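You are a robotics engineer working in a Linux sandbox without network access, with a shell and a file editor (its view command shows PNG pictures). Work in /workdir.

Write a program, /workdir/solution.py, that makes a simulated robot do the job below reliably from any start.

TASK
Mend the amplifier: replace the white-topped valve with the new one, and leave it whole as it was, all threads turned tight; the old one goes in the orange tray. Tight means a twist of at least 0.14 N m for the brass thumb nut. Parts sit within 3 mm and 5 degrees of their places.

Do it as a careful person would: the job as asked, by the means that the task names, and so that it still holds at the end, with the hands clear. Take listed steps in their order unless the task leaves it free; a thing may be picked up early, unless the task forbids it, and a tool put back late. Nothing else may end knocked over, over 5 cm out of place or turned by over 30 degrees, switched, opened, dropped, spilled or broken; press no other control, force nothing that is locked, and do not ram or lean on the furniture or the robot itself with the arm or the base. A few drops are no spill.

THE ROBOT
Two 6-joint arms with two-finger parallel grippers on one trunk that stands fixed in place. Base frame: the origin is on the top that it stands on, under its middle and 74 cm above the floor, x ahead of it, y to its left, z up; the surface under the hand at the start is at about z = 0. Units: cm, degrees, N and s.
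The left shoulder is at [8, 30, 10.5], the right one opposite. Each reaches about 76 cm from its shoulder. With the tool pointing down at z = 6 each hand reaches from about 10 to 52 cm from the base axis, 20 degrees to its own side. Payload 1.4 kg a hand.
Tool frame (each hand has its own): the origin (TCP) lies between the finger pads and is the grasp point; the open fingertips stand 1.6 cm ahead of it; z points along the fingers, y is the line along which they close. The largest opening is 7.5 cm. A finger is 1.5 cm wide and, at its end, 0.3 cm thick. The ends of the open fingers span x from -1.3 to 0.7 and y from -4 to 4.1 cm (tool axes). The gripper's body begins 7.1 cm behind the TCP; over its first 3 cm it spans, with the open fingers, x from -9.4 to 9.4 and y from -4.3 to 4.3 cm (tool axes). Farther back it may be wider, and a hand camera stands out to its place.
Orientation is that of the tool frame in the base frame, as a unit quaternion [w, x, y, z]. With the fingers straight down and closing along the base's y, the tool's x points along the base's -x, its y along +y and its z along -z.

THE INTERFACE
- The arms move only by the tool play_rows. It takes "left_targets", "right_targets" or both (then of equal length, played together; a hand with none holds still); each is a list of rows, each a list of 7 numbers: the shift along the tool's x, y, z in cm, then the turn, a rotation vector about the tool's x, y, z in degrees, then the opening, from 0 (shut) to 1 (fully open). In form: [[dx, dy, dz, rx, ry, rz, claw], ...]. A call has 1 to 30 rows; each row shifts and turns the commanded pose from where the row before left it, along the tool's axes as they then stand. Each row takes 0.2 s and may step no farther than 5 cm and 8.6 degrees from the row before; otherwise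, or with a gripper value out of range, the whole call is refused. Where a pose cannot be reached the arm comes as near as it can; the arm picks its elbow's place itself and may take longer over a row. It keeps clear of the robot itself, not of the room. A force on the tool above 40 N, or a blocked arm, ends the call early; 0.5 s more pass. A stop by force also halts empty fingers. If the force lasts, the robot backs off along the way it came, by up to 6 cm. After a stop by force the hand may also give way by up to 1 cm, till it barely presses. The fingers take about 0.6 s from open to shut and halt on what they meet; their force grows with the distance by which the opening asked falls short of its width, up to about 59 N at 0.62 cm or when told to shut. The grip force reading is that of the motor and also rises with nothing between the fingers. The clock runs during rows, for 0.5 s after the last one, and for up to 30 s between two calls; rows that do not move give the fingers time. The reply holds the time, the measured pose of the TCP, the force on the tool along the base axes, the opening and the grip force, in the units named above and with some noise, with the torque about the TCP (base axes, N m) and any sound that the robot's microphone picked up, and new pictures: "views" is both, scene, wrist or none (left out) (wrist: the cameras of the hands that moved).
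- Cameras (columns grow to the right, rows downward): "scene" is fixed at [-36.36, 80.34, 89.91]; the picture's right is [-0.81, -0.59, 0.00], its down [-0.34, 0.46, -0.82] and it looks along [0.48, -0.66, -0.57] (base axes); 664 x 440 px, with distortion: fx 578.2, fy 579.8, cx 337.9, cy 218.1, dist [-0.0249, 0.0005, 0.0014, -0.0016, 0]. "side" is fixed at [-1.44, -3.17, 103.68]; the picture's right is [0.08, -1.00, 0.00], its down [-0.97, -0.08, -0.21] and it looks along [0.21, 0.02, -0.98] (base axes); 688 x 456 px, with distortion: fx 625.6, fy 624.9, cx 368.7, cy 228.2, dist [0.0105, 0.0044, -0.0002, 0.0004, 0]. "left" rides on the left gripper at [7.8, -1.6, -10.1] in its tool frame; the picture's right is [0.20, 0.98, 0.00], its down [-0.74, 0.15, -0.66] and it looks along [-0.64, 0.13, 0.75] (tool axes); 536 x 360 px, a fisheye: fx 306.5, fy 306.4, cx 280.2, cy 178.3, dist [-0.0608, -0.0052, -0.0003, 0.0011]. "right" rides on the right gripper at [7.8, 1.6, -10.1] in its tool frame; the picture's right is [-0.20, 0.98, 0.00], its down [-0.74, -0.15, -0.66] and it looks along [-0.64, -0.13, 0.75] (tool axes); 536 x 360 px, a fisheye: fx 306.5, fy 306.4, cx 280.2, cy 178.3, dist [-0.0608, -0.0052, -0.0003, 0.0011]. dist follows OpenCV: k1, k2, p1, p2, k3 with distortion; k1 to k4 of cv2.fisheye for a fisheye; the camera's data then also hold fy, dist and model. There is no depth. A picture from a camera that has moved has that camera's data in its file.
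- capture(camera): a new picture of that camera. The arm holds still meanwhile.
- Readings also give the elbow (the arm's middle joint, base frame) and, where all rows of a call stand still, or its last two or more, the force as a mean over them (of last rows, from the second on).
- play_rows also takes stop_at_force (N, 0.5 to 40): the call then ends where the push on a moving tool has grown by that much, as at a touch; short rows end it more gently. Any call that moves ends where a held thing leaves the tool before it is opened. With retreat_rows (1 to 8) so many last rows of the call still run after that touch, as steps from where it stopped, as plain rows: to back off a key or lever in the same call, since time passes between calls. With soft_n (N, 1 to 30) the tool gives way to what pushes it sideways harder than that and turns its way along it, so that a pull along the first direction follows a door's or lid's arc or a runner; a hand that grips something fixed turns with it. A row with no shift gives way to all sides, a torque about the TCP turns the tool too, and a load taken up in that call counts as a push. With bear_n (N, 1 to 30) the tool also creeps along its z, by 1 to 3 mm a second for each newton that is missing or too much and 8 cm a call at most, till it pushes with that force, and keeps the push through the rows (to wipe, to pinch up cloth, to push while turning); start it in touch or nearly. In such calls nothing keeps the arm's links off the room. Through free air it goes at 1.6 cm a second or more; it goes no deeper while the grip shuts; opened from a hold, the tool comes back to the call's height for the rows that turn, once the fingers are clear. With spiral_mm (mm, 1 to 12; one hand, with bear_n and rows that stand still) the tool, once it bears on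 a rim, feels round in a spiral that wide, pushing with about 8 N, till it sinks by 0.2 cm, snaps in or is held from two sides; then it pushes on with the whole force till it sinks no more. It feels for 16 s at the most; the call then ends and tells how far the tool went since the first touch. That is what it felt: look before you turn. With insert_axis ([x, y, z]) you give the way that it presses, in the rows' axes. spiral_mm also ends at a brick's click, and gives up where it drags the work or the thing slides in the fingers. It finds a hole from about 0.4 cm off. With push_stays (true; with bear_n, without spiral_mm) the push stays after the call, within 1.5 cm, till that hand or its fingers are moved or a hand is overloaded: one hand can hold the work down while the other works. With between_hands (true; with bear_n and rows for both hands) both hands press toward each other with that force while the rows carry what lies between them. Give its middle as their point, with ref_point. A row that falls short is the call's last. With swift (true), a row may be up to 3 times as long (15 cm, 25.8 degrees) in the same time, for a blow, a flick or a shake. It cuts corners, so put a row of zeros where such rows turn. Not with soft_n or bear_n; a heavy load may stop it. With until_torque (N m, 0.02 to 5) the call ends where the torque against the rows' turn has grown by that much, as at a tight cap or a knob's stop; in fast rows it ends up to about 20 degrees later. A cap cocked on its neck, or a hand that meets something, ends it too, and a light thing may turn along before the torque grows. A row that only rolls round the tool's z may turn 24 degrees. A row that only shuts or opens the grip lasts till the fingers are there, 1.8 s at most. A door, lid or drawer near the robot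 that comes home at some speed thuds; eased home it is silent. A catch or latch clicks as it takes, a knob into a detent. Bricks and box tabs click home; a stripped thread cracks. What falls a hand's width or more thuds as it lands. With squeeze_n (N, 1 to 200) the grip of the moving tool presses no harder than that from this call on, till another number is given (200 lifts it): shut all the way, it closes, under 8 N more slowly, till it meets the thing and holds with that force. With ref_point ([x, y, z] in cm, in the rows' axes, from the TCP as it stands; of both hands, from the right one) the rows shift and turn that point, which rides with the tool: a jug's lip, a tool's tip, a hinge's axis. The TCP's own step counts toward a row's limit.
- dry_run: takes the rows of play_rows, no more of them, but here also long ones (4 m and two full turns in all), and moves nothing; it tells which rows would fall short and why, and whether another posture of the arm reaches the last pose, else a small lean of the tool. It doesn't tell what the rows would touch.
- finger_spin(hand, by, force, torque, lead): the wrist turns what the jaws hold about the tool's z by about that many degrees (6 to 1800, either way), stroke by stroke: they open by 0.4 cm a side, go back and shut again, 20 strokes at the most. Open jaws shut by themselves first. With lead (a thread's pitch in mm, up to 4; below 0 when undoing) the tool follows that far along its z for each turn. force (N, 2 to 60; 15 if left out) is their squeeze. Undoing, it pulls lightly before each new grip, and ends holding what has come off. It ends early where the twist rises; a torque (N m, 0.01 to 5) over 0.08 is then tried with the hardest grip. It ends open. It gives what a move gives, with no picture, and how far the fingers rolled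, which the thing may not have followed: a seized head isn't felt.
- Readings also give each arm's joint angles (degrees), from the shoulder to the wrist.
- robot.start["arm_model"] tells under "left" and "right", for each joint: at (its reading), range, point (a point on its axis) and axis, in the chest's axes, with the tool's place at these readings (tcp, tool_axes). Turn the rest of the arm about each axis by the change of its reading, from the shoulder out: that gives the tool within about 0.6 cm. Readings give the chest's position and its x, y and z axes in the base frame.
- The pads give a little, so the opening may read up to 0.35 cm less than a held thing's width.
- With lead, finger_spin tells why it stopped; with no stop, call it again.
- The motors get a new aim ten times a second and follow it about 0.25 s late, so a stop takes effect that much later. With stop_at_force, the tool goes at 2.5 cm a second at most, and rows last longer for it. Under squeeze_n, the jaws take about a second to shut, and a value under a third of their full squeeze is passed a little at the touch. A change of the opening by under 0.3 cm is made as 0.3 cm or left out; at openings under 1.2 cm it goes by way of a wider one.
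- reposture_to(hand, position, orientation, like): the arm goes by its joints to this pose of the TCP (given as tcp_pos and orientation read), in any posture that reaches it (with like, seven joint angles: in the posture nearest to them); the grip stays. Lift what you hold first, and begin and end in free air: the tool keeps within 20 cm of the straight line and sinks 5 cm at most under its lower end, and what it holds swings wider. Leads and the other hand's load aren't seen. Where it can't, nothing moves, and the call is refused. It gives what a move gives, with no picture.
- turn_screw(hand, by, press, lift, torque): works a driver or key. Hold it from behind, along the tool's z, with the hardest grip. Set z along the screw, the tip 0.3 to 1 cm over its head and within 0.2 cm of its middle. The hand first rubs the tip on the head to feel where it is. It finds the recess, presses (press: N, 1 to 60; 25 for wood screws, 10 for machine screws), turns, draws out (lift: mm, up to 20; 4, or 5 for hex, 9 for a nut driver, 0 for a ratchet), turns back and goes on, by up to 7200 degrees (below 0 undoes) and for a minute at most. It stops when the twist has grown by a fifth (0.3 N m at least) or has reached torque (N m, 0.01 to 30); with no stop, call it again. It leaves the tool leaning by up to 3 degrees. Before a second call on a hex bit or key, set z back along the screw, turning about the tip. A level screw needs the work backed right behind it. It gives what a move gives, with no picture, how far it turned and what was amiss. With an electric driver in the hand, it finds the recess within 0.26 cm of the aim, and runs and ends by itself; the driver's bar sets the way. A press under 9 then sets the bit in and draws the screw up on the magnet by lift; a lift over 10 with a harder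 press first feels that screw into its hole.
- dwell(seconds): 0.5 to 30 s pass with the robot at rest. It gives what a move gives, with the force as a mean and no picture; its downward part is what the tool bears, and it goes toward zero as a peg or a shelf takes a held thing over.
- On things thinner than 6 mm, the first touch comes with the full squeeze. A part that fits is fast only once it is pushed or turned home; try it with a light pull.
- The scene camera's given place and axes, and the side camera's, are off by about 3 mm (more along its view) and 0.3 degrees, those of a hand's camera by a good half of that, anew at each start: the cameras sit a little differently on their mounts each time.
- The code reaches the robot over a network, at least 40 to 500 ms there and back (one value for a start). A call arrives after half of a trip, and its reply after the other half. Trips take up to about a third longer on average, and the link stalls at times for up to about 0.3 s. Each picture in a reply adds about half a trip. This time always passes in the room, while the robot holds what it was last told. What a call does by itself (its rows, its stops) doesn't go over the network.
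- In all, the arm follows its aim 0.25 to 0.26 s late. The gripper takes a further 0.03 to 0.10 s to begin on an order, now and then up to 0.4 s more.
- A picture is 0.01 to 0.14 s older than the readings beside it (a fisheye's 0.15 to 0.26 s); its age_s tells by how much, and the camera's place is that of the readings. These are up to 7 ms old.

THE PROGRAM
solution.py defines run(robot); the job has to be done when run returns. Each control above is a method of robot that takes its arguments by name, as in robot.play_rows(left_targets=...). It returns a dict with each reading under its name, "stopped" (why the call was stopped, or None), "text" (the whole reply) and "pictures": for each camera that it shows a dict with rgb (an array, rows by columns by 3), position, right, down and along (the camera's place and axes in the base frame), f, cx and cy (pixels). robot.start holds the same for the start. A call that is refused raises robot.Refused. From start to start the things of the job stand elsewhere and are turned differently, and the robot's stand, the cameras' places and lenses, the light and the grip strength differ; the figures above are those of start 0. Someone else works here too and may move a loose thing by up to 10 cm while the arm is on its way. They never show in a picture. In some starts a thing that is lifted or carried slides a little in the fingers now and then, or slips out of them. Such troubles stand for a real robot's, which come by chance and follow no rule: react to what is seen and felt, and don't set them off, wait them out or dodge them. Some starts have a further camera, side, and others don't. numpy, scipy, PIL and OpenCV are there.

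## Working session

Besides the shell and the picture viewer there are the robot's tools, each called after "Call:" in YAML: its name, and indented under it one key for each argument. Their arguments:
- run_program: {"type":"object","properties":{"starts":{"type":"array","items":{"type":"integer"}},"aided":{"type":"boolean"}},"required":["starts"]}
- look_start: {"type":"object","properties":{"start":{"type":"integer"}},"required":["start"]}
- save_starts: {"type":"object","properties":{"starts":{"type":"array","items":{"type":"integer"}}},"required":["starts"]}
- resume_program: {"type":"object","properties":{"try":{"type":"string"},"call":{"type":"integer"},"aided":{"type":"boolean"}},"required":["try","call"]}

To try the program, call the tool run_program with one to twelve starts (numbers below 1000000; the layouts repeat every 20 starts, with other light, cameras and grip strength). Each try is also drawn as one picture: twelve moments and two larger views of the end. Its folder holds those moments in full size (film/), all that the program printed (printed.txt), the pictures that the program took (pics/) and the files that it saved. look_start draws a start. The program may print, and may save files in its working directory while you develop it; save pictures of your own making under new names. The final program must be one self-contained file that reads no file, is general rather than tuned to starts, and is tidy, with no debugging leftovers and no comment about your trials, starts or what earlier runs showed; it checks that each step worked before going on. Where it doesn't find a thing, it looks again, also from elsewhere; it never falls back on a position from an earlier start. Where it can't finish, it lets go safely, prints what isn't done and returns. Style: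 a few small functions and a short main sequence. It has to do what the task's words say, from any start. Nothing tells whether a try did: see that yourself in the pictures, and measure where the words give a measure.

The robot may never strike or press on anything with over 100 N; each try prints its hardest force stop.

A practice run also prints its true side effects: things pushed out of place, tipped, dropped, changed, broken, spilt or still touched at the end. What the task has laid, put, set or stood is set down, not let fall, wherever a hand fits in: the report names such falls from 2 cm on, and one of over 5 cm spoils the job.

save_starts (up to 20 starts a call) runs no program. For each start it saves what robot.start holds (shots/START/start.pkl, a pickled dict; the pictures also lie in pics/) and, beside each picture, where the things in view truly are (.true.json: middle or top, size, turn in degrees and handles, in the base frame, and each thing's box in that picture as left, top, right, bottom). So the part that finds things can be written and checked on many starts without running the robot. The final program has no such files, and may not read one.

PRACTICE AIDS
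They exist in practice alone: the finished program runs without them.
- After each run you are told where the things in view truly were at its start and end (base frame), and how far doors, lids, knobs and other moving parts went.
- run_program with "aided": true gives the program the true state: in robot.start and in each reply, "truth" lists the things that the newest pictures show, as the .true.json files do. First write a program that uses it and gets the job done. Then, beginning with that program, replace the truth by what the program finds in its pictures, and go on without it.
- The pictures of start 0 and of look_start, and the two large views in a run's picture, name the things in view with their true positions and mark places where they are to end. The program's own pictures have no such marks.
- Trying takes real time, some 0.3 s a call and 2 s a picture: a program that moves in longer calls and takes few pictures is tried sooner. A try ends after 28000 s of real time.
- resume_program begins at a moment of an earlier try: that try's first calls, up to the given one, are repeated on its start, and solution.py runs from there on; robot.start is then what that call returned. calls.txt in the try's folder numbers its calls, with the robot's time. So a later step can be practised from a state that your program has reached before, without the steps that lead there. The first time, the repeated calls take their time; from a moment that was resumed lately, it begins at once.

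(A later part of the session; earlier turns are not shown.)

```bash
cd /workdir; cat src/i_handle.py src/j_nuts.py
```

```text
# ---------------------------------------------------------------- handling things

GAP = 1.4
SLOPES = (0, 10, 20, 28, 34)


def comfort(margin):
    """A score for clearances: room counts only up to a comfortable amount, and none rules a choice out."""
    return np.where(margin > 0, -2 * np.exp(-np.maximum(margin, 0)), -np.inf)


def best(scores):
    return np.unravel_index(np.argmax(scores), np.shape(scores))


def room_round(world, thing, places):
    """The gap between a thing at these poses and everything else."""
    return (world.distance(apply(places, thing.balls[:, :3]), [thing]) - thing.balls[:, 3]).min(-1)


def rate(arm, thing, T):
    """Scores for tool poses at which a thing is taken or put down from above."""
    margin = arm.margin(raised(T, 0.6 * (thing is arm.held)), thing.width + GAP, [thing])
    fine = margin > 0
    score = comfort(margin)
    score[fine] += comfort(arm.margin(raised(T[fine], thing.lift), thing.width + GAP, [thing])) / 2
    score[fine] -= norm((arm.solve(T[fine]) - REST) / [500, 500, 500, 900, 300, 500])
    return score


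def grip_scores(arm, thing, grips):
    """The grips with which this arm could hold the thing now, and their scores."""
    if thing.parent in arm.world.arms:
        grip = inv(thing.relative())
        alike = (norm(rotvec(grips @ inv(grip))) < 25) & (norm((grips - grip)[:, :3, 3]) < 1.8)
        return grip[None], np.array([0 if thing is arm.held and alike.any() else -np.inf])
    T = thing.pose() @ grips
    scores = rate(arm, thing, T) - 3 * abs(T[:, 2, 1]) - abs(apply(grips, [PAD])[:, 0, 0])
    if thing.parent:
        scores += -40 * arm.side_force(T) ** 2 if thing.keyed else steep(None, grips)
    else:
        sight = np.linspace((T @ arm.camera.relative())[:, :3, 3], T[:, :3, 3] + T[:, :3, 2], 12)
        scores += 5 * np.minimum(arm.world.distance(sight, [thing], clutter=False).min(0) - 0.5, 0)
    return grips, scores


def plan_direct(arm, thing, goals, grips, liking):
    """(score, arm, grip, goal) for the best way in which one arm brings the thing to one of the goals."""
    grips, scores = grip_scores(arm, thing, grips)
    ranked = np.argsort(-scores)[:max(1, np.isfinite(scores).sum())]
    usable = np.r_[ranked[:30], ranked[30::len(ranked) // 50 + 1]]
    grips = grips[usable]
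    scores = scores[usable] + rate(arm, thing, goals[:, None] @ grips) + liking(goals[:, None], grips)
    goal, grip = best(scores)
    return scores[goal, grip], arm, grips[grip], goals[goal]


def plan_handover(giver, thing, goals, grips, liking):
    """(score, giver, its grip, the thing's pose where the hands meet, the other hand's grip)."""
    world, taker, width = giver.world, giver.world.other(giver), thing.width + GAP
    firsts, first_scores = grip_scores(giver, thing, thing.grips)
    second_scores = (rate(taker, thing, goals[:, None] @ grips) + liking(goals[:, None], grips)).max(0)
    a, b = np.argsort(-first_scores)[:80], np.argsort(-second_scores)[:60]
    mine, theirs = giver.bulk(width), taker.bulk(width)
    apart = gaps(apply(firsts[a, None], mine[:, :3]), mine[:, 3], apply(grips[None, b], theirs[:, :3]), theirs[:, 3])
    pairs = first_scores[a, None] + second_scores[b] + comfort(apart - 1.3)
    meetings = random_poses(world.rng, 4000, (12, -22, 7), (42, 22, 32))
    filled = apply(meetings, thing.balls[:, :3])
    meetings = meetings[(np.minimum(world.distance(filled, [thing]), filled[..., 2]) - thing.balls[:, 3]).min(1) > 3]
    plans = [(-np.inf,)]
    for i, j in zip(*np.unravel_index(np.argsort(-pairs, None)[:min(40, np.isfinite(pairs).sum())], pairs.shape)):
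        first, second = meetings @ firsts[a[i]], meetings[:, None] @ [grips[b[j]], raised(grips[b[j]], 4.5)]
        room = np.minimum(giver.chain.room(giver.solve(first)), taker.chain.room(taker.solve(second)).min(1))
        for k in sorted(np.flatnonzero(room > 6), key=lambda k: first[k, 2, 3] - min(room[k], 14))[:8]:
            margin = min(giver.margin(first[k] @ [pose(), pose(UP * -4)], width, [thing], taker.limbs(taker.solve(second[k, 0]))).min(),
                         taker.margin(second[k], width, [thing], giver.limbs(giver.solve(first[k]))).min())
            plans.append((pairs[i, j] + comfort(margin - 1.5) - first[k, 2, 3] / 50, giver, firsts[a[i]], meetings[k], grips[b[j]]))
    return max(plans, key=lambda plan: plan[0])


def clamp(arm, thing, squeeze):
    """Shut the fingers on a thing and check its width."""
    if abs(arm.jaws(0, squeeze) - thing.width + 0.15) > 0.4:
        arm.jaws(thing.width + GAP)
        raise Failed(f"the fingers missed the {thing.name}")


def reach(arm, thing, grip, way):
    """Put the open fingers round a thing, coming from this far away (a vector) and looking at it twice."""
    arm.opening = thing.width + GAP
    arm.travel(arm.solve(pose(way) @ thing.pose() @ grip))
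    arm.world.confirm(arm, thing)
    arm.settle(pose(way) @ thing.pose() @ grip, within=0.3)
    arm.settle(pose(way * 0.1) @ thing.pose() @ grip, within=0.3)
    arm.world.confirm(arm, thing)
    arm.settle(thing.pose() @ grip, within=0.13)


def take(arm, thing):
    clamp(arm, thing, thing.squeeze)
    thing.move_to(arm, [0.12, 0.12, 0.12, 1.5, 1.5, 2])
    arm.held = thing


def let_go(arm):
    thing, arm.held = arm.held, None
    thing.move_to(None, [0.2, 0.2, 0.2, 3, 3, 3])
    arm.jaws(thing.width + GAP)


def holding(arm, T):
    """The tool pose that brings the held thing to a pose."""
    return T @ inv(arm.held.relative())


def pull_out(arm):
    """Pull the held valve straight up, ever harder, until it is out of its socket."""
    start = arm.tool()
    for height in np.arange(0.8, 7, 0.4):
        arm.run_rows(arm.solve(np.array([raised(start, height - 0.2), raised(start, height)])))
        P("pull %.1f" % height, arm.tool()[:3, 3] - start[:3, 3], rotvec(inv(start) @ arm.tool()), arm.read("force"))  # DEV
        if arm.tool()[2, 3] > start[2, 3] + PIN_LENGTH:
            return


def pick(arm, thing, grip):
    world, plugged = arm.world, thing.keyed and thing.parent
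    world.other(arm).travel(REST)
    reach(arm, thing, grip, UP * thing.lift)
    take(arm, thing)
    above = raised(arm.tool(), thing.lift)
    if plugged:
        pull_out(arm)
    arm.slide(above, 0.4)
    world.confirm(arm, thing)


def hand_over(giver, thing, meeting, grip):
    taker = giver.world.other(giver)
    taker.travel(REST)
    giver.travel(giver.solve(holding(giver, meeting)))
    giver.world.confirm(giver, thing)
    reach(taker, thing, grip, thing.pose()[:3, 2] * 4.5)
    take(taker, thing)
    giver.held = None
    giver.jaws(thing.width + GAP)
    giver.slide(giver.tool() @ pose(UP * -4))
    giver.travel(REST)
    giver.world.confirm(taker, thing)


def nudge(world, thing):
    """Push a thing that lies too close to others to be gripped into the open, with the shut fingers."""
    def gain(yaw):
        place = pose(turned(yaw)[:3, 0] * 2) @ thing.pose()
        return min(room_round(world, thing, place), 4) - norm(place[:3, 3] - (28, 0, 0)) / 10

    tips = np.repeat(random_poses(world.rng, 30000, (-6, 0, 0), (-0.7, 0, 0))[:, None], 4, 1)
    tips[:, 2:, 0, 3], tips[:, ::3, 2, 3] = 1.5, 3
    shoulder = [*thing.middle()[:2], apply(thing.pose(), thing.corners())[:, 2].max() - 0.5]
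    paths = pose(shoulder, UP * max(AROUND, key=gain)) @ tips[tips[:, 0, 2, 2] < -0.7] @ pose(UP * -1.5)
    scores = [comfort(arm.margin(paths, 0, [thing]).min(1)) + 5 * np.minimum(arm.margin(paths[:, 1], 0), 0.4) for arm in world.arms]
    side, k = best(scores)
    P("nudge", thing.name, side, scores[side][k], paths[k, 1:3, :3, 3].ravel(), "tilt %.0f" % (180 - lean(paths[k, 0])))  # DEV
    if np.isfinite(scores[side][k]):
        arm = world.arms[side]
        world.other(arm).travel(REST)
        arm.jaws(0, 25)
        arm.travel(arm.solve(paths[k, 0]))
        for T in paths[k]:
            arm.settle(T, within=0.3, tries=2)


def bring(world, thing, goals, grips, liking, may_turn=True):
    """Get a thing into a hand with one of these grips, so that it can go to one of the goals. Returns arm and goal."""
    for _ in range(6):
        if thing is world.new and not thing.parent:
            find_roll(world, thing)
        score, arm, grip, goal = max((plan_direct(arm, thing, goals, grips, liking) for arm in world.arms), key=lambda plan: plan[0])
        P("direct", thing.name, "%.2f" % score, arm.side, grip[:3, 3], "tilt %.0f" % (180 - lean(grip)), goal[:3, 3], "lean %.0f" % lean(goal))  # DEV
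        if np.isfinite(score) and arm.held:
            return arm, goal
        if np.isfinite(score):
            pick(arm, thing, grip)
            continue
        plans = [plan_handover(arm, thing, goals, grips, liking) for arm in world.arms if may_turn and not thing.round]
        score, *plan = max(plans, key=lambda plan: plan[0], default=[score])
        P("handover", score, plan and (plan[0].side, "tilt %.0f cam %.1f" % (180 - lean(plan[1]), plan[1][2, 0]), plan[2][:3, 3], plan[2][:3, 2], "tilt %.0f yaw %.0f" % (180 - lean(plan[3]), heading(plan[3][:3, 0]))))  # DEV
        if np.isfinite(score) and plan[0].held:
            hand_over(plan[0], thing, *plan[2:])
        elif np.isfinite(score):
            pick(plan[0], thing, plan[1])
        elif may_turn:
            park(world, thing, goals[0, :3, 3])
        else:
            break
    size_up(world, goals[0, :3, 3] if thing.parent in world.arms else thing.middle())
    if not thing.parent and not any(np.isfinite(grip_scores(arm, thing, thing.grips)[1]).any() for arm in world.arms):
        nudge(world, thing)
    raise Failed(f"no way to bring the {thing.name} to its place")


def set_down(arm, place):
    thing = arm.held
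    arm.settle(holding(arm, raised(place, 0.6)), within=0.2)
    arm.slide(holding(arm, raised(place, -0.1)), 0.25)
    let_go(arm)
    arm.slide(raised(arm.tool(), thing.lift))


def carry(arm, place):
    """Carry the held thing to above a pose."""
    arm.world.other(arm).travel(REST)
    arm.travel(arm.solve(holding(arm, raised(place, arm.held.lift))))
    return arm.world.confirm(arm, arm.held)


def laid(thing, T, floor=0.0):
    """A pose moved up or down until the thing just touches a floor."""
    return raised(T, floor - apply(T, thing.corners())[:, 2].min())


def park(world, thing, near):
    """Lay a thing on a free piece of the table near a point, well clear of tall things and if possible the right way up."""
    def liking(places, grips):
        spots, up = places[..., :3, 3], places[..., 2, 2]
        room = np.minimum(room_round(world, thing, places), 7) + np.minimum(world.distance(spots + UP * 24), 19) + np.minimum(spots[..., 0], 25) / 2
        settled = -abs(up) if thing.keyed else up - abs(up) * norm(places[..., :2, 2])
        return room / 5 - norm((spots - near)[..., :2]) / 30 + 7 * settled

    def somewhere(rest):
        tipped = turned(rng.uniform(0, 360)) @ pose(r=(0, -rng.choice(slopes), 0))
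        return laid(thing, pose(rng.uniform((12, -40, 0), (45, 40, 0))) @ tipped @ rest @ turned(rng.choice(rolls)))

    rng = world.rng
    slopes, rolls = ([0], [0]) if thing is world.guard else (SLOPES if thing.keyed else SLOPES[:3], AROUND)
    places = np.array([somewhere(thing.rests[k % 2 * rng.integers(len(thing.rests))]) for k in range(4000)])
    arm, place = bring(world, thing, places[room_round(world, thing, places) > 1.5][:700], thing.grips, liking, may_turn=False)
    carry(arm, place)
    set_down(arm, place)
    if place[2, 2] < 0.999 or not recognise(world, [world.view(arm.camera)], thing, [place]):
        locate(world, thing)


def line_up(arm, seat, within=0.07):
    """Bring the held thing to a pose on the amplifier, as the camera sees both."""
    world, thing = arm.world, arm.held
    for _ in range(4):
        arm.settle(holding(arm, world.amplifier.pose() @ seat), thing.relative()[:3, 3], within * 0.8, 8)
        error = misfit(arm, thing, seat)
        if norm(error[:3, 3] * [1, 1, 0.4]) < within and norm(rotvec(error)) < 1:
            break


def misfit(arm, thing, seat):
    """The pose of a thing, seen anew, in the frame of its seat on the amplifier."""
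    if not set(arm.world.confirm(arm, thing)) & set(arm.world.assembly()):
        raise Failed("the amplifier is not where it was")
    error = inv(arm.world.amplifier.pose() @ seat) @ thing.pose()
    P("   misfit", error[:3, 3], rotvec(error), arm.read("force"))  # DEV
    return error


def lower_onto(arm, seat, rim, enough):
    """Lower the held thing onto its seat until it is below the height `enough`; off its mark it stops at `rim`.

    A thing that will not go in is laid down, so that it is taken afresh.
    """
    world, thing = arm.world, arm.held
    carry(arm, world.amplifier.pose() @ seat)
    for attempt in range(9):
        aside = pose(turned(137.5 * attempt)[:3, 0] * 0.07 * np.sqrt(max(0, attempt - 1)))
        line_up(arm, aside @ raised(seat, rim + 0.3))
        arm.slide(holding(arm, world.amplifier.pose() @ aside @ raised(seat, rim - 0.9)), 0.15)
        height = apply(misfit(arm, thing, seat), thing.ends)[:, 2].max()
        P(" lowered", thing.name, attempt, round(height, 2))  # DEV
        if height < enough:
            return
        if thing.round or height > rim:
            sight = thing.middle() - arm.camera.pose()[:3, 3]
            thing.local = pose(sight @ arm.tool()[:3, :3] / sight[2] * (rim - height) * 0.7) @ thing.local
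        arm.slide(raised(arm.tool(), 0.5), 0.25)
    arm.slide(holding(arm, world.amplifier.pose() @ raised(seat, thing.lift)))
    park(world, thing, thing.middle())
    raise Failed(f"the {thing.name} does not go in")


def leave_seated(arm, seat):
    """Check that the held thing sits in its place on the amplifier, let go of it and see that it stays."""
    thing = arm.held
    if apply(misfit(arm, thing, seat), thing.ends)[:, 2].max() > 0.3:
        raise Failed(f"the {thing.name} does not sit in its place")
    let_go(arm)
    thing.put(seat, FLAT * 0.1, arm.world.amplifier)
    arm.slide(raised(arm.tool(), thing.lift))
    if norm(apply(misfit(arm, thing, seat), thing.ends) - thing.ends).max() > 0.25:
        raise Failed(f"the {thing.name} did not stay in its place")


def steep(goals, grips):
    """A liking for grips with the wrist right above the thing, so that pulling and pushing do not bend it."""
    off = norm(grips[:, 2, :3] - unit([-0.22, 0, -1]))
    return np.where(off < 0.33, -20 * off ** 2, -np.inf)


# ---------------------------------------------------------------- the thumb nuts

PITCH, THREAD = 0.1, 0.6
TIGHT, IDLE_TWIST = 0.17, 0.09
STROKE_STEP = 8
UPRIGHT_GRIPS = grips_at(NUT_GRIP, AROUND, (9, 13, 17, 21, 26))


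def stroke_grips(arm, nut):
    """The longest reachable row of grips round a nut, counterclockwise, in the nut's frame."""
    grips = np.array([grips_at(NUT_GRIP, range(0, 360, STROKE_STEP), [tilt]) for tilt in range(0, 19, 3)])
    fine = arm.margin(nut.pose() @ grips, nut.width + GAP, [nut, arm.world.guard]) > 0.2
    runs = [(k, run) for k, row in enumerate(fine) for run, in ndimage.find_objects(ndimage.label(np.tile(row, 2))[0])]
    k, run = max(runs, key=lambda r: r[1].stop - r[1].start - r[0], default=(0, slice(0)))
    return np.vstack([grips[k], grips[k]])[run]


def come_to_nut(world, nut):
    """Put the open fingers of the arm that can turn a nut farthest round it. Returns the arm and its grip."""
    if max(len(stroke_grips(arm, nut)) for arm in world.arms) < 12:
        size_up(world, nut.middle())
    arm = max(world.arms, key=lambda arm: len(stroke_grips(arm, nut)) - norm(arm.chain.points[0] - nut.middle()) / 3)
    apart = norm(UPRIGHT_GRIPS[:, None, :2, 1] - stroke_grips(arm, nut)[:, :2, 1]).min(1, initial=2)
    scores = rate(arm, nut, laid(nut, nut.pose(), GUARD_Z + THREAD) @ UPRIGHT_GRIPS) - 20 * apart
    if scores.max() < -20:
        raise Failed("no hand can turn the thumb nut")
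    grip = UPRIGHT_GRIPS[best(scores + steep(None, UPRIGHT_GRIPS))]
    world.other(arm).travel(REST)
    reach(arm, nut, grip, UP * nut.lift)
    return arm, grip


def swing_to(arm, nut, grips, k):
    """Turn the open fingers round the nut to one of the grips, and measure how high the nut stands."""
    here = np.argmin(norm(rotvec(inv(arm.tool()) @ nut.pose() @ grips)))
    arm.jaws(nut.width + GAP)
    arm.run_rows(arm.solve(raised(nut.pose(), 0.1) @ grips[[*range(here, k, 2 if k > here else -2), k]]), swift=True)
    nut.loosen([0.01, 0.01, 0.1, 0, 0, 0])
    arm.world.confirm(arm, nut)
    arm.settle(nut.pose() @ grips[k], within=0.17)
    P("stroke", arm.side, len(grips), "h %.2f" % (nut.relative()[2, 3] - GUARD_Z), "t", arm.world.reading["time"])  # DEV
    return nut.relative()[2, 3] - GUARD_Z


def stroke(arm, nut, grips, way, squeeze):
    """Turn the nut through the grips, following its thread up (way = 1) or down (way = -1)."""
    clamp(arm, nut, squeeze)
    rise = way * PITCH * STROKE_STEP / 360
    arm.run_rows([arm.solve(raised(nut.pose(), rise * k) @ grips[k]) for k in range(1, len(grips))])


def return_to(arm, nut, grips, grip):
    swing_to(arm, nut, grips, np.argmin(norm(rotvec(inv(grip) @ grips))))
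    arm.settle(nut.pose() @ grip, within=0.13)


def comes_off(arm, nut):
    """Try to lift the nut off its stud; if it comes, the arm holds it."""
    place, start = nut.relative(), arm.tool()
    take(arm, nut)
    arm.slide(raised(start, 1.3), 0.3)
    if arm.tool()[2, 3] > start[2, 3] + 0.5:
        return True
    arm.slide(start)
    let_go(arm)
    nut.put(place, FLAT * 0.02, arm.world.amplifier)
    return False


def unscrew(world, nut):
    arm, grip = come_to_nut(world, nut)
    heights = []
    for _ in range(70):
        grips = stroke_grips(arm, nut)
        heights.append(swing_to(arm, nut, grips, 0))
        stroke(arm, nut, grips, 1, 40 if heights[-1] < 0.2 else nut.squeeze)
        if min(heights[-3:]) > THREAD - 0.13 or len(heights) % 8 == 0 and heights[-1] < heights[-6] + 0.1:
            return_to(arm, nut, grips, grip)
            if comes_off(arm, nut):
                arm.slide(raised(arm.tool(), 0.6))
                return world.confirm(arm, nut)
    raise Failed("the thumb nut does not come off")


def twist(arm, nut):
    """The torque (N m) with which a nut resists being screwed on, beyond the friction of the wrist."""
    moment = arm.read("moment") + np.cross(arm.tool()[:3, 3] - nut.middle(), arm.read("force")) / 100
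    return moment[2] - IDLE_TWIST


def is_tight(arm, nut, grip):
    """Turn the nut on in small steps with a hard grip, until it proves to be loose or tight."""
    clamp(arm, nut, 45)
    twists = []
    for angle in range(3, 43, 3):
        arm.run_rows([arm.solve(nut.pose() @ turned(-angle) @ grip)])
        twists.append(twist(arm, nut))
        if len(twists) > 3 and not TIGHT / 3 < np.mean(twists[-4:]) < TIGHT:
            break
    P("  twists", np.array(twists))  # DEV
    arm.run_rows([arm.solve(nut.pose() @ turned(-angle - 5) @ grip)])
    return np.mean(twists[-4:]) >= TIGHT


def tighten(world, nut):
    arm, grip = come_to_nut(world, nut)
    for count in range(70):
        grips = stroke_grips(arm, nut)[::-1]
        if swing_to(arm, nut, grips, 0) < 0.17 + count / 400 and is_tight(arm, nut, grips[0]):
            return_to(arm, nut, grips, grip)
            arm.slide(raised(arm.tool(), nut.lift + THREAD))
            return
        stroke(arm, nut, grips, -1, 16)
    raise Failed("the thumb nut does not get tight")
```

```bash
cd /workdir; cat src/f_colour.py; cat dev/lg.sh dev/rp.py dev/hooks.py dev/build.py; cat dev/x_fault.py | head -70
```

```text
# ---------------------------------------------------------------- colours on the table

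CELL, TALLEST = 0.5, 28
GRID = np.stack(np.meshgrid(np.arange(-15, 70, CELL), np.arange(-65, 65, CELL), [0], indexing="ij"), -1)[:, :, 0]
WORKSPACE = (abs(GRID[..., 0] - 33) < 27) & (abs(GRID[..., 1]) < 48) & (norm(abs(GRID) - [3, 30, 0]) > 10)
TABLE = tones(COLOURS["table"])


def colour_cast(view):
    """How far the most common colour of the table's top is from the supposed one."""
    seen, inside = view.probe(view.tones, GRID)
    seen, cast = seen[inside & (abs(GRID[..., 0] - 20) < 25) & (abs(GRID[..., 1]) < 48)] - TABLE, np.zeros(3)
    for width in (0.12, 0.08, 0.05, 0.04, 0.03, 0.03):
        cast = np.average(seen, 0, np.exp(-0.5 * (norm((seen - cast) * [0.4, 1, 1]) / width) ** 2) + 1e-12)
    return cast.astype(np.float32)


def likeness(seen, colour):
    tone = tones(COLOURS[colour])
    off = norm((seen - tone) * [0.4 if colour in ("table", "metal") else 1, 1, 1])
    return np.exp(-0.5 * (off / (0.05 + 0.3 * norm(tone - TABLE))) ** 2)


def bare_table(view):
    off = cv2.GaussianBlur(view.tones, (0, 0), 1) - TABLE
    alike = (norm(off[..., 1:]) < 0.042) & (abs(off[..., 0] + 0.04) < 0.17)
    patches, _ = ndimage.label(ndimage.binary_opening(alike, iterations=2))
    return np.float32((patches > 0) & (np.bincount(patches.ravel()) > 1200)[patches])


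def carve(heights, view):
    """Lower the heights, one for each square cm, to where the view sees the bare table past them."""
    levels = np.arange(TALLEST)[:, None, None]
    bare, inside = view.probe(ndimage.minimum_filter(bare_table(view), 5), GRID[::2, ::2] + levels[..., None] * UP)
    return np.where(inside & (bare > 0.9), np.minimum(levels, heights), heights).min(0)


def depth_image(view, things):
    uv = np.mgrid[2:view.size[1]:4, 2:view.size[0]:4][::-1].transpose(1, 2, 0)
    depth = first_hits(view, things, uv.reshape(-1, 2))[1].reshape(uv.shape[:2])
    return cv2.resize(np.float32(depth), view.size, interpolation=cv2.INTER_NEAREST)


def top_view(thing):
    """For each colour the points at which it shows from above, when the thing lies on the table."""
    rest, eye = thing.rests[0], UP * 500
    corners = apply(rest, thing.corners())
    low, high = corners.min(0) - 1.2, corners.max(0) + 1.2
    step = norm(high - low) / 45
    ground = np.array([(x, y, 0) for x in np.arange(low[0], high[0], step) for y in np.arange(low[1], high[1], step)])
    rays = unit(ground - eye)
    depths = np.array([solid.depth(apply(inv(rest), eye), rays @ rest[:3, :3]) for solid in thing.solids] + [norm(ground - eye)])
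    colours = np.array([solid.colour for solid in thing.solids] + ["table"])[depths.argmin(0)]
    points = eye + rays * depths.min(0)[:, None]
    return {colour: points[colours == colour] for colour in sorted(set(colours) - {"glass", "hole", "bore", "ivory"})}


def candidates(views, thing):
    """The places on the table (poses) where the views best show the colours of the thing."""
    images = [np.dstack([view.tones, view.depth, bare_table(view)]) for view in views]

    @functools.cache
    def layer(z):
        seen, inside = map(np.array, zip(*[view.probe(image, GRID + UP * z) for view, image in zip(views, images)]))
        clear = inside & (seen[..., 3] > [norm(GRID + UP * z - view.eye[:3, 3]) - 1 for view in views])
        return seen[..., :3], clear, (seen[..., 4] * inside).max(0)

    def evidence(colour, z):
        seen, clear, bare = layer(z)
        alike = clear * likeness(seen, colour)
        return np.maximum(bare, alike.max(0)) if colour == "table" else (1 - bare) * alike.sum(0) / (clear.sum(0) + 0.4)

    yaws, parts, edges = np.arange(0, 1 if thing.round else 360, 10), top_view(thing), (np.arange(-31, 31) + 0.5) * CELL
    score = np.float32([WORKSPACE] * len(yaws))
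    for colour, points in parts.items():
        share, levels = np.zeros_like(score), np.round(points[:, 2] / 0.7) * 0.7
        for z in np.unique(levels):
            image = np.float32(evidence(colour, z))
            for k, yaw in enumerate(yaws):
                kernel = np.histogram2d(*apply(turned(yaw), points[levels == z])[:, :2].T, edges)[0]
                share[k] += cv2.filter2D(image, -1, kernel / len(points), borderType=cv2.BORDER_CONSTANT)
        score *= (0.05 + np.abs(share)) ** (1 / len(parts))
    peaks = np.argwhere((score > 0.28) & (score == ndimage.maximum_filter(score, (11, 11, 11), mode="wrap")))
    peaks = peaks[np.argsort(-score[tuple(peaks.T)])[:4]]
    P("candidates", thing.name, [(round(float(score[k, i, j]), 2), *GRID[i, j, :2].tolist(), int(yaws[k])) for k, i, j in peaks])  # DEV
    return [pose(GRID[i, j]) @ turned(yaws[k]) for k, i, j in peaks]


def bore_score(view, nut):
    """How nearly (0 to 1) the darkest spot on a nut lies at the nearer end of its bore."""
    C = inv(view.camera.pose()) @ nut.pose()
    end = NUT_HEIGHT * (inv(C)[2, 3] > 0)
    brightness = sample(view.tones, view.pixels(apply(C, lathe([(0, end), (0.3, end), (0.7, NUT_HEIGHT / 2)]))))[:, 0]
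    return max(0, np.median(brightness) - brightness[0]) / (np.median(brightness) - brightness.min() + 0.01)


def roll_score(view, valve, scene):
    """How much the pins and the mark of a valve look as they do in the view."""
    uv = view.pixels(apply(inv(view.camera.pose()) @ valve.pose(), rod(1.6, 0, 3.4)))
    uv = np.stack(np.meshgrid(*np.linspace(uv.min(0), uv.max(0), 60).T), -1).reshape(-1, 2).clip(0, view.size - 1)
    brightness, _, yellowness = sample(view.tones, uv).T
    colours = np.array([solid.colour if solid else "table" for solid in first_hits(view, scene, uv)[0]])
    pins = (yellowness[colours == "brass"] - 0.5) * 3
    mark = (brightness[colours == "ivory"] - np.average(brightness, weights=(colours == "brown") + 1e-6) - 0.17) * 3
    return pins.clip(-1, 1).sum() + mark.clip(-0.5, 0.5).sum()


# lg.sh run from-pattern [n] : log without looks
grep -v " look \|viewpoint\|^roll\|^  File\|^    [ a-z_~^]*[~^(]" /workdir/runs/$1/log.txt | sed -n "/$2/,\$p" | head -${3:-60} | cut -c1-${4:-170} | sed 's/  */ /g'
"""helpers to replay logged looks offline"""
from lib import *
import os
def run(robot): pass
_cwd=os.getcwd(); os.makedirs('/tmp/rp',exist_ok=True); os.chdir('/tmp/rp')
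exec(open('/workdir/dev/hooks.py').read()); os.chdir(_cwd)
def load(run):
    d=glob.glob(f'/workdir/runs/{run}')[0]; n=int(d.split('start')[-1])
    L={e['n']:e for e in entries(run)}
    return L,(L[0].get('start') or pickle.load(open(f'/workdir/shots/{n}/start.pkl','rb')))
def world_at(L,start,n,k=-1):
    class R: pass
    m=n
    while 'fits' not in L[m]: m-=1
    R.start=start; w=World(R); e=L[n]; _restore(w,L[m]['fits'][k]['state']); w.chart([])
    for i in range(m+1,n+1):
        w.reading.update(L[i]['reply'])
        for a in w.arms: a.update()
    if not e['reply'].get('pictures'): return w,None,None
    name,p=list(e['reply']['pictures'].items())[0]
    cam=[c for c in w.cameras+[a.camera for a in w.arms] if c.name==name][0]
    return w,cam.parent,w.view(cam,p)
restore=_restore
def before(L,st,n):
    """the world just before the fits of look n, with a robot that replays that look"""
    m=n-1
    while 'fits' not in L[m]: m-=1
    class R: start=st
    w=World(R); _restore(w,L[m]['fits'][-1]['state']); w.chart([])
    for i in range(m+1,n):
        w.reading.update(L[i]['reply'])
        for a in w.arms: a.update()
    R.capture=lambda camera: L[n]['reply']; R.Refused=KeyError
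    def note(w,view,things,sh,ln):
        w.lastview=view; print('   ',' '.join('%s %.2f/%d'%(t.name.split()[-1][:5],*x) for t,*x in zip(things,sh,ln) if x[1]))
    World.note=note; World.trace=lambda *a:None
    return w,[a for a in w.arms if a.side==L[n]['args']['camera']][0]
# ---- DEV hooks
import pickle, traceback, time, resource
np.set_printoptions(precision=2, suppress=True, linewidth=200)
LOG=[dict(n=0)]; NCALL=[0]; OUT=open('log.txt','w')
PK=open('log.pkl','wb')
def _flush():
    pickle.dump(LOG.pop(),PK); PK.flush()
def P(*a):
    print(*a,file=OUT,flush=True)
    if a[0]=='MISHAP': print('#%d'%NCALL[0],a[1])
def _notes(r): return [l for l in r['text'].split('\n') if not l.startswith(('left_','right_','chest','time','stops so far')) and 'joints allow' not in l and l not in('taken','')]
def _state(w):
    T=w.things+[t for a in w.arms for t in (a.foot,a.camera,a.hand)]+w.cameras
    ref=lambda p: None if p is None else ('arm',w.arms.index(p)) if p in w.arms else ('thing',T.index(p))
    return dict(heights=w.heights.astype(np.int8),casts=[t.cast for t in T],old=ref(w.old),mean=w.belief.mean.copy(),cov=w.belief.cov.astype(np.float32),things=[(t.local,ref(t.parent)) for t in T],
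        arms=[dict(aim=a.aim,command=a.command,bias=a.bias,opening=a.opening,adrift=a.adrift,held=ref(a.held)) for a in w.arms],
        reading={k:v for k,v in w.reading.items() if k not in('pictures','arm_model')})
def _restore(w,s):
    T=w.things+[t for a in w.arms for t in (a.foot,a.camera,a.hand)]+w.cameras
    de=lambda p: None if p is None else (w.arms if p[0]=='arm' else T)[p[1]]
    w.belief.mean,w.belief.cov=s['mean'].copy(),s['cov'].astype(float)+1e-6*np.eye(len(s['cov']))
    for t,(l,p) in zip(T,s['things']): t.local,t.parent=l,de(p)
    w.reading.update(s['reading']); w.heights[:len(s["heights"])]=s["heights"]; w.old=de(s['old'])
    for t,c in zip(T,s['casts']): t.cast=c
    for v in w.valves*bool(w.old): v.solids=valve_solids('white' if v is w.old else 'getter')
    for a,d in zip(w.arms,s['arms']):
        a.__dict__.update(d); a.held=de(d['held']); a.joints=a.chain.solve(tool_pose(w.reading,a.side)); a.hand.solids=hand_solids(round(float(a.read('gripper_width')),1))
def _trace(w,control,args,r):
    NCALL[0]+=1
    _flush()
    LOG.append(dict(n=NCALL[0],control=control,args=args,cpu=time.process_time(),reply={k:v if k!='pictures' else {c:dict(p,rgb=None) for c,p in v.items()} for k,v in r.items() if k!='arm_model'}))
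    n=_notes(r)
    if n or r['stopped']: P('  #%d'%NCALL[0],control,r.get('time'),n or r['stopped'])
def _note(w,view,things,sh,ln):
    res=list(zip(sh,ln)); arm=view.camera.parent
    LOG[-1].setdefault('fits',[]).append(dict(state=_state(w),things=[w.things.index(t) if t in w.things else -1 for t in things],res=res,
        uv=view.last[0].pixels().astype(np.float32) if hasattr(view,'last') else np.zeros((0,2)),good=((abs(view.last[1])<1)&(view.last[2]>.2)) if hasattr(view,'last') else []))
    P('  #%d look'%NCALL[0],view.camera.name[:2],' '.join('%s %.2f/%d'%(t.name.split()[-1][:5],*x) for t,x in zip(things,res)))
World.say=lambda w,*a:P(*a); World.trace=_trace; World.note=_note
def checkpoint(w,name):
    P('== checkpoint',name,'call',NCALL[0],'t',w.reading['time'])
    st={k:v for k,v in w.robot.start.items()} if 'START' not in globals() else START
    st=dict(st,pictures={c:{k:v for k,v in p.items() if k!='rgb'} for c,p in st['pictures'].items()})
    pickle.dump(dict(state=_state(w),start=st,n=NCALL[0]),open('ck_%s.pkl'%name,'wb'))
def resumed(robot):
    global START
    import base64,zlib
    ck=pickle.loads(zlib.decompress(base64.b64decode(CKPT))); START=ck['start']
    class R: start=START
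    w=World(R); w.robot=robot; _restore(w,ck['state']); w.chart([]); w.reading.update(robot.start); NCALL[0]=ck['n']
    return w
def truth(w,name): return [t for t in w.reading.get('truth',[]) if t['name']==name and 'centre' in t]
def tshow(w,name): P('   truth',name,[(t['centre'],t['yaw'],t['tilt']) for t in truth(w,name)])
_run=run
def run(robot):
    LOG[0]['start']=robot.start
    try: _run(robot)
    except Exception: P(traceback.format_exc()); print(traceback.format_exc()[-400:])
    finally: _flush(); P('cpu %.0f s, memory %.0f MB'%(time.process_time(),resource.getrusage(0).ru_maxrss/1000))
"""build.py [experiment.py] [checkpoint.pkl] | build.py final"""
import sys,glob,base64,zlib,pickle
a=sys.argv[1:]
src=''.join(open(f).read() for f in sorted(glob.glob('/workdir/src/[a-z]_*.py')))
if a==['final']:
    src=''.join(l for l in src.splitlines(True) if '# DEV' not in l).rstrip()+'\n'
else:
    for x in a:
        if x.endswith('.py'): src+=open(x).read()+'\n'
        else: src+='CKPT=%r\n'%base64.b64encode(zlib.compress(open(x,'rb').read())); print('resume at call',pickle.load(open(x,'rb'))['n'])
    src+=open('/workdir/dev/hooks.py').read()
compile(src,'s','exec'); open('/workdir/solution.py','w').write(src)
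FAULTS=[([-26.27, -60.1, 116.31, 39.53, 29.42, 11.6], 'guard', 2, 'flip'), ([-19.8, -72.52, 104.84, 39.71, 29.44, 11.53], 'thumb_nut', 3, 'flip'), ([-1.68, -47.46, 85.82, 39.73, 29.45, 10.98], 'guard', 1, 'flip'), ([-46.89, -67.17, 102.85, 39.7, 29.47, 11.55], 'thumb_nut', 1, 'flip'), ([-32.2, 94.64, 81.89, 39.67, 29.45, 12.3], 'new_valve', 1, 'tight'), ([-26.16, 63.68, 113.01, 39.76, 29.45, 11.5], 'new_valve', 1, (0, 0, 0)), ([-11.47, 43.98, 79.45, 39.73, 29.45, 11.6], 'new_valve', 1, (0, 0, 0)), ([-24.89, 82.39, 97.11, 39.78, 29.46, 11.57], 'valve', 1, (0, -3, 0))]

_carry=carry; _count={}; _wake=wake; _nudge=nudge
def _mine(w):
    s=w.robot.start; key=np.r_[s['pictures']['scene']['position'],s['left_tcp_pos']]
    return [f[1:] for f in FAULTS if abs(key-f[0]).max()<.03]
def wake(w):
    w.new.all_grips=w.new.grips
    if any(f[2]=='tight' for f in _mine(w)):
        z=apply(w.new.grips,[PAD])[:,0,2]; w.new.grips=w.new.grips[z>4]; print('test: few grips')
    _wake(w)
def nudge(w,t):
    _nudge(w,t); w.new.grips=w.new.all_grips
def carry(arm,place):
    t=arm.held; w=arm.world
    _count[t.name]=_count.get(t.name,0)+1
    for name,count,d in _mine(w):
        if t.name.replace(' ','_')==name and _count[t.name]==count and d!='tight':
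            print('test drop',name,'at call',NCALL[0]); P('TEST DROP',NCALL[0])
            if d=='flip' and t is w.guard:
                T=np.array([pose(w.rng.uniform((15,-35,0),(45,35,0)),UP*w.rng.uniform(0,360))@t.rests[1] for k in range(1500)]); T=T[room_round(w,t,T)>4][:300]
                a,T=bring(w,t,T,t.grips,lambda g,h:0); _carry(a,T); set_down(a,T); raise Failed('test: flipped')
            if d=='flip':
                T=random_poses(w.rng,60000,(15,-35,3),(45,35,10)); T=T[T[:,2,2]<.3]
                pts=apply(T,t.balls[:,:3]); T=T[w.distance(pts*[1,1,0]+UP,[t]).min(1)>5]
                T=T[arm.margin(holding(arm,T),OPEN,[t])>1.5]; k=np.argmin(T[:,2,2]*12+T[:,2,3]); P('flip',len(T),T[k,:3,3],lean(T[k]))
                arm.travel(arm.solve(holding(arm,T[k])))
            else: arm.slide(pose(w.amplifier.pose()[:3,:3]@d)@arm.tool())
            arm.jaws(t.width+1.5); arm.jaws(0,25)
    return _carry(arm,place)
```

```bash
cd /workdir; grep -n "=====\|MISHAP" runs/024_start21/log.txt | cut -c1-220 | head -60
```

```text
3:===== look_round 0 t 10.9 call 4
70:===== take_off 0 t 163.6 call 60
131:MISHAP the thumb nut slipped out of the fingers [('take_off', 1709), ('park', 1521), ('carry', 1883), ('jaws', 795), ('call', 980), ('check_hold', 616)]
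132:===== take_off 1 t 408.7 call 185
155:MISHAP the thumb nut is not where it was [('take_off', 1709), ('park', 1520), ('bring', 1466), ('pick', 1411), ('reach', 1374), ('confirm', 1041)]
156:===== take_off 2 t 472.3 call 209
249:MISHAP the thumb nut is nowhere to be seen [('take_off', 1709), ('park', 1524), ('locate', 1210)]
250:===== take_off 3 t 757.2 call 318
321:MISHAP the thumb nut is nowhere to be seen [('check_places', 1807), ('find_again', 1795), ('locate', 1210)]
322:===== take_off 4 t 1020.0 call 407
381:===== take_off 0 t 1184.3 call 469
430:===== take_off 0 t 1433.0 call 590
439:===== pick_out_old_valve 0 t 1470.2 call 611
506:MISHAP the thumb nut is nowhere to be seen [('check_places', 1807), ('find_again', 1795), ('locate', 1210)]
507:===== pick_out_old_valve 1 t 1725.5 call 703
517:MISHAP the amplifier is not where it was [('pick_out_old_valve', 1715)]
518:===== pick_out_old_valve 2 t 1745.5 call 713
527:===== put_in_tray 0 t 1762.3 call 722
547:MISHAP the tray is not where it was [('put_in_tray', 1737), ('confirm', 1041)]
548:===== put_in_tray 1 t 1797.5 call 743
572:===== plug_in 0 t 1851.4 call 770
633:===== put_guard_on 0 t 1972.6 call 841
639:MISHAP the guard is not where it was [('put_guard_on', 1763), ('bring', 1466), ('pick', 1411), ('reach', 1374), ('confirm', 1041)]
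640:===== put_guard_on 1 t 1981.2 call 846
670:MISHAP no way to bring the guard to its place [('put_guard_on', 1763), ('bring', 1476), ('park', 1520), ('bring', 1482)]
671:===== put_guard_on 2 t 2137.8 call 897
701:MISHAP no way to bring the guard to its place [('put_guard_on', 1763), ('bring', 1476), ('park', 1520), ('bring', 1482)]
702:===== put_guard_on 3 t 2291.9 call 947
750:===== put_nut_on 0 t 2432.5 call 1017
847:MISHAP the thumb nut is nowhere to be seen [('put_nut_on', 1772), ('bring', 1476), ('park', 1524), ('locate', 1210)]
848:===== put_nut_on 1 t 2763.0 call 1144
918:MISHAP the thumb nut is nowhere to be seen [('check_places', 1807), ('find_again', 1795), ('locate', 1210)]
919:===== put_nut_on 2 t 3016.6 call 1239
992:MISHAP the thumb nut is nowhere to be seen [('check_places', 1807), ('find_again', 1795), ('locate', 1210)]
993:===== put_nut_on 3 t 3284.6 call 1335
1058:MISHAP the thumb nut is nowhere to be seen [('check_places', 1807), ('find_again', 1795), ('locate', 1210)]
1059:===== put_nut_on 4 t 3515.7 call 1421
1129:MISHAP the thumb nut is nowhere to be seen [('check_places', 1807), ('find_again', 1795), ('locate', 1210)]
1130:===== put_nut_on 5 t 3783.2 call 1515
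1197:MISHAP the thumb nut is nowhere to be seen [('check_places', 1807), ('find_again', 1795), ('locate', 1210)]
1198:===== stand_back 0 t 4032.6 call 1610
```

```bash
cd /workdir; sed -n 128,250p runs/024_start21/log.txt | grep -v viewpoint | cut -c1-190 | sed 's/  */ /g' | head -100
```

```text
TEST DROP 182
flip 3 [41.46 14.37 9.56] 78.88903414860016
 #184 play_rows 406.3 ['heard: thud']
MISHAP the thumb nut slipped out of the fingers [('take_off', 1709), ('park', 1521), ('carry', 1883), ('jaws', 795), ('call', 980), ('check_hold', 616)]
===== take_off 1 t 408.7 call 185
candidates amplifier [(0.39, 20.5, 5.0, 300), (0.38, 18.5, 2.0, 270), (0.38, 57.0, -47.0, 200), (0.37, 46.5, -47.0, 170)]
recognise amplifier [0.43] [18.48 2.25 -0. ] lean 0
 #194 look sc ampli 0.45/266
 #195 look sc ampli 0.83/114 guard 0.94/239 nut 0.90/10 valve 0.64/14 valve 0.64/14 valve 0.79/14
 #196 look si ampli 0.09/68 guard 0.44/210 nut 0.00/5 valve 0.00/9 valve 0.00/9 valve 0.30/10
 #196 look si guard 0.43/208 nut 0.00/5 valve 0.00/9 valve 0.00/9 valve 0.30/10
 #196 look si guard 0.44/208 nut 0.00/5 valve 0.00/9 valve 0.00/9
 #198 look le ampli 0.84/280 guard 0.00/0 nut 0.00/0 valve 1.00/3 valve 1.00/5 valve 0.83/12
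candidates thumb nut [(0.39, 39.5, 17.0, 0), (0.34, 42.5, 21.0, 0), (0.33, 28.0, 47.5, 0), (0.32, 21.5, 42.5, 0)]
recognise thumb nut [0.58 0.76 0.33 0.32 0.39 0.46 0.27 0.37 0.36 0.53] [40.25 17.04 1.46] lean 180
recognise thumb nut [0.53 0.78 0.28 0.29 0.46 0.38 0.31 0.36 0.48 0.4 ] [40.19 17.12 1.46] lean 180
recognise thumb nut [0.47 0.71 0.32 0.29 0.4 0.35 0.3 0.36 0.41 0.33] [40.22 17.17 1.46] lean 180
 #206 look le nut 0.58/33
direct thumb nut -0.42 left [-0.21 0.37 -0.58] tilt 144 [34.59 38.98 1.49] lean 110
 #209 look le ampli 0.74/19 guard 0.00/0 nut 0.00/0 valve 0.00/0 valve 0.00/0 valve 0.00/0 nut 0.00/57
 #209 look le ampli 0.74/19 guard 0.00/0 nut 0.00/0 valve 0.00/0 valve 0.00/0 valve 0.00/0
 #209 look le ampli 0.83/18 guard 0.00/0 nut 0.00/0 valve 0.00/0 valve 0.00/0 valve 0.00/0 nut 0.11/53
 #209 look le ampli 0.74/19 guard 0.00/0 nut 0.00/0 valve 0.00/0 valve 0.00/0 valve 0.00/0
MISHAP the thumb nut is not where it was [('take_off', 1709), ('park', 1520), ('bring', 1466), ('pick', 1411), ('reach', 1374), ('confirm', 1041)]
===== take_off 2 t 472.3 call 209
candidates amplifier [(0.4, 20.5, 5.5, 300), (0.38, 54.5, -47.5, 190), (0.37, 46.5, -47.0, 170), (0.35, 19.0, 13.5, 250)]
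recognise amplifier [0.43] [18.5 2.43 -0. ] lean 0
 #215 look sc ampli 0.45/265
 #216 look sc ampli 0.84/114 guard 0.95/239 nut 0.90/10 valve 0.79/14 valve 0.79/14 valve 0.79/14
 #217 look si ampli 0.10/68 guard 0.44/209 nut 0.00/5 valve 0.00/9 valve 0.00/9 valve 0.30/10
 #217 look si guard 0.45/209 nut 0.00/5 valve 0.00/9 valve 0.00/9 valve 0.30/10
 #217 look si guard 0.44/209 nut 0.00/5 valve 0.00/9 valve 0.00/9
 #219 look le ampli 0.84/171 guard 0.00/0 nut 0.00/0 valve 0.40/15 valve 0.75/8 valve 0.00/0
 #219 look le ampli 0.84/171 guard 0.00/0 nut 0.00/0 valve 0.75/8 valve 0.00/0
candidates thumb nut [(0.36, 40.0, 17.5, 0), (0.34, 42.5, 21.0, 0), (0.34, 21.5, 42.0, 0), (0.33, 28.0, 47.5, 0)]
recognise thumb nut [0.57 0.79 0.45 0.5 0.44 0.22 0.38 0.47 0.38 0.24] [40.27 17.06 1.46] lean 180
recognise thumb nut [0.28 0.57 0.24 0.25 0.19 0.12 0.24 0.2 0.16 0.11] [40.32 17.17 1.46] lean 180
recognise thumb nut [0.39 0.6 0.18 0.22 0.21 0.09 0.15 0.21 0.14 0.21] [40.32 17.23 1.46] lean 180
 #226 look le nut 0.66/32
direct thumb nut -3.91 left [ 0.03 -0.03 -0.67] tilt 171 [30.89 35.21 1.47] lean 180
 #229 look le ampli 0.00/0 guard 0.00/0 nut 0.00/0 valve 0.00/0 valve 0.00/0 valve 0.00/0 nut 0.78/51
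 #229 look le ampli 0.00/0 guard 0.00/0 nut 0.00/0 valve 0.00/0 valve 0.00/0 valve 0.00/0 nut 0.78/51
 #234 look le ampli 0.00/0 guard 0.00/0 nut 0.00/0 valve 0.00/0 valve 0.00/0 valve 0.00/0 nut 0.77/56
 #234 look le ampli 0.00/0 guard 0.00/0 nut 0.00/0 valve 0.00/0 valve 0.00/0 valve 0.00/0 nut 0.77/56
 #238 look le ampli 0.00/0 guard 0.00/0 nut 0.00/0 valve 0.00/0 valve 0.00/0 valve 0.00/0 nut 0.66/44
 #238 look le ampli 0.00/0 guard 0.00/0 nut 0.00/0 valve 0.00/0 valve 0.00/0 valve 0.00/0 nut 0.60/45
direct thumb nut -2.01 left [ 0.04 0.06 -0.67] tilt 171 [30.89 35.21 1.47] lean 180
 #241 look le ampli 0.89/9 guard 0.00/0 nut 0.00/0 valve 0.00/0 valve 0.00/0 valve 0.00/0 nut 0.37/43
 #241 look le ampli 0.78/9 guard 0.00/0 nut 0.00/0 valve 0.00/0 valve 0.00/0 valve 0.00/0 nut 0.36/44
 #246 look sc ampli 0.80/116 guard 0.98/239 nut 0.90/10 valve 0.79/14 valve 0.86/14 valve 0.64/14
 #247 look si ampli 0.12/69 guard 0.44/209 nut 0.00/5 valve 0.00/9 valve 0.00/9 valve 0.20/10
 #247 look si guard 0.44/209 nut 0.00/5 valve 0.00/9 valve 0.00/9 valve 0.20/10
 #247 look si guard 0.44/209 nut 0.00/5 valve 0.00/9 valve 0.00/9
 #249 look le ampli 0.88/104 guard 0.00/0 nut 0.00/0 valve 0.00/0 valve 0.00/0 valve 0.00/0
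candidates thumb nut [(0.44, 21.5, 42.5, 0), (0.33, 28.5, 47.5, 0), (0.31, 37.5, 28.5, 0), (0.3, 38.0, 20.0, 0)]
recognise thumb nut [0.19 0.2 0.13 0.13 0.24 0.2 0.29 0.14 0.14 0.17] [23.13 42.52 1.03] lean 90
recognise thumb nut [ 0.12 0.14 -0.02 -0.08 0.26 0.19 0.32 0.12 0.16 0.14] [31.15 42.43 1.03] lean 90
recognise thumb nut [ 0.06 0.12 -0.04 -0.04 0.09 0.08 0.16 0.11 0.05 0.07] [31.19 42.3 1.03] lean 90
recognise thumb nut [-0.08 -0.08 -0.08 -0.08 -0.08 -0.08 -0.08 0.01 -0.08 0.01] [38.05 29.06 1.03] lean 90
recognise thumb nut [ 0. -0.03 0.05 -0.08 0.02 0.08 0.01 -0.08 0.07 -0.05] [38.92 20.28 1.03] lean 90
recognise thumb nut [ 0.02 0.04 0.02 0.17 -0.01 -0.03 0.02 0.04 0.06 -0.01 0.09 -0. ] [14.1 13.4 16.26] lean 180
 #265 look le ampli 0.89/35 guard 0.00/0 nut 0.00/0 valve 0.00/0 valve 0.00/0 valve 0.00/0
 #267 look le ampli 0.78/168 guard 0.00/0 nut 0.00/0 valve 0.00/0 valve 0.00/0 valve 0.00/0
 #270 look ri ampli 0.78/83 guard 0.92/371 nut 0.68/19 valve 0.00/0 valve 0.00/0 valve 0.00/0
candidates thumb nut [(0.49, 21.5, 42.5, 0), (0.35, 46.0, 32.5, 0), (0.34, 29.0, 47.5, 0), (0.3, 37.5, 28.5, 0)]
recognise thumb nut [0.21 0.21 0.2 0.29 0.22 0.2 0.02 0.12 0.08 0.27] [21.23 41.59 1.03] lean 90
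recognise thumb nut [-0.08 -0.07 -0.08 -0.08 -0.08 -0.08 -0.08 -0.08 -0.08 -0.08] [46.03 32.5 1.46] lean 180
recognise thumb nut [ 0.08 0.06 0.15 0.24 0.1 -0.06 0.19 0.08 0.29 0.21] [28.75 44.13 1.03] lean 90
recognise thumb nut [-0.08 -0.08 0.03 -0.08 -0.04 -0.08 -0. -0.08 -0.08 -0.08] [36.67 28.55 1.03] lean 90
recognise thumb nut [-0.05 0. -0.05 0.01 0.13 0.01 0.02 0.03 0.05 -0.02 -0.08 0.04] [13.08 13.83 15.83] lean 90
 #285 look le ampli 0.15/47 guard 0.00/0 nut 0.00/0 valve 0.00/0 valve 0.00/0 valve 0.00/0
 #285 look le guard 0.00/0 nut 0.00/0 valve 0.00/0 valve 0.00/0 valve 0.00/0
 #288 look le ampli 0.68/378 guard 0.73/51 nut 0.00/0 valve 0.86/21 valve 0.78/23 valve 0.70/27
 #291 look ri ampli 0.63/270 guard 0.82/206 nut 0.94/34 valve 0.90/10 valve 0.83/12 valve 0.77/13
 #294 look le ampli 0.54/110 guard 0.88/269 nut 0.91/11 valve 0.87/15 valve 0.94/16 valve 0.73/15
 #296 look le ampli 0.57/77 guard 0.91/43 nut 0.53/30 valve 0.00/0 valve 0.00/0 valve 0.83/6
 #299 look ri ampli 0.72/79 guard 0.50/2 nut 0.00/0 valve 0.00/0 valve 0.00/0 valve 0.67/3
 #302 look ri ampli 0.66/29 guard 0.00/0 nut 0.00/0 valve 0.00/0 valve 0.00/0 valve 0.00/0
 #304 look ri ampli 0.00/0 guard 0.00/0 nut 0.00/0 valve 0.00/0 valve 0.00/0 valve 0.00/0
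candidates thumb nut [(0.49, 21.5, 42.5, 0), (0.34, 29.0, 47.5, 0), (0.33, 18.0, -21.5, 0), (0.33, 42.5, 21.0, 0)]
recognise thumb nut [0.22 0.23 0.1 0.21 0.24 0.18 0.07 0.19 0.26 0.26] [21.96 43.81 1.03] lean 90
recognise thumb nut [ 0.1 0.12 0.05 0.11 0.15 0.17 0.23 0.16 -0.08 0.05] [30.7 42.6 1.03] lean 90
recognise thumb nut [ 0.12 0.14 0.01 0.05 -0.01 0.2 0.02 0.02 0.03 -0.03] [ 18.65 -21.78 1.03] lean 90
recognise thumb nut [ 0.08 0.14 0. 0.08 0.02 0.04 -0.01 0.08 -0.03 0.02] [42.51 21.26 1.46] lean 180
recognise thumb nut [-0.08 -0.08 -0.08 -0.01 -0.06 -0.08 0.15 -0.05 -0.03 -0.05 -0.04 -0.03] [14.01 10.54 15.83] lean 90
MISHAP the thumb nut is nowhere to be seen [('take_off', 1709), ('park', 1524), ('locate', 1210)]
===== take_off 3 t 757.2 call 318
```

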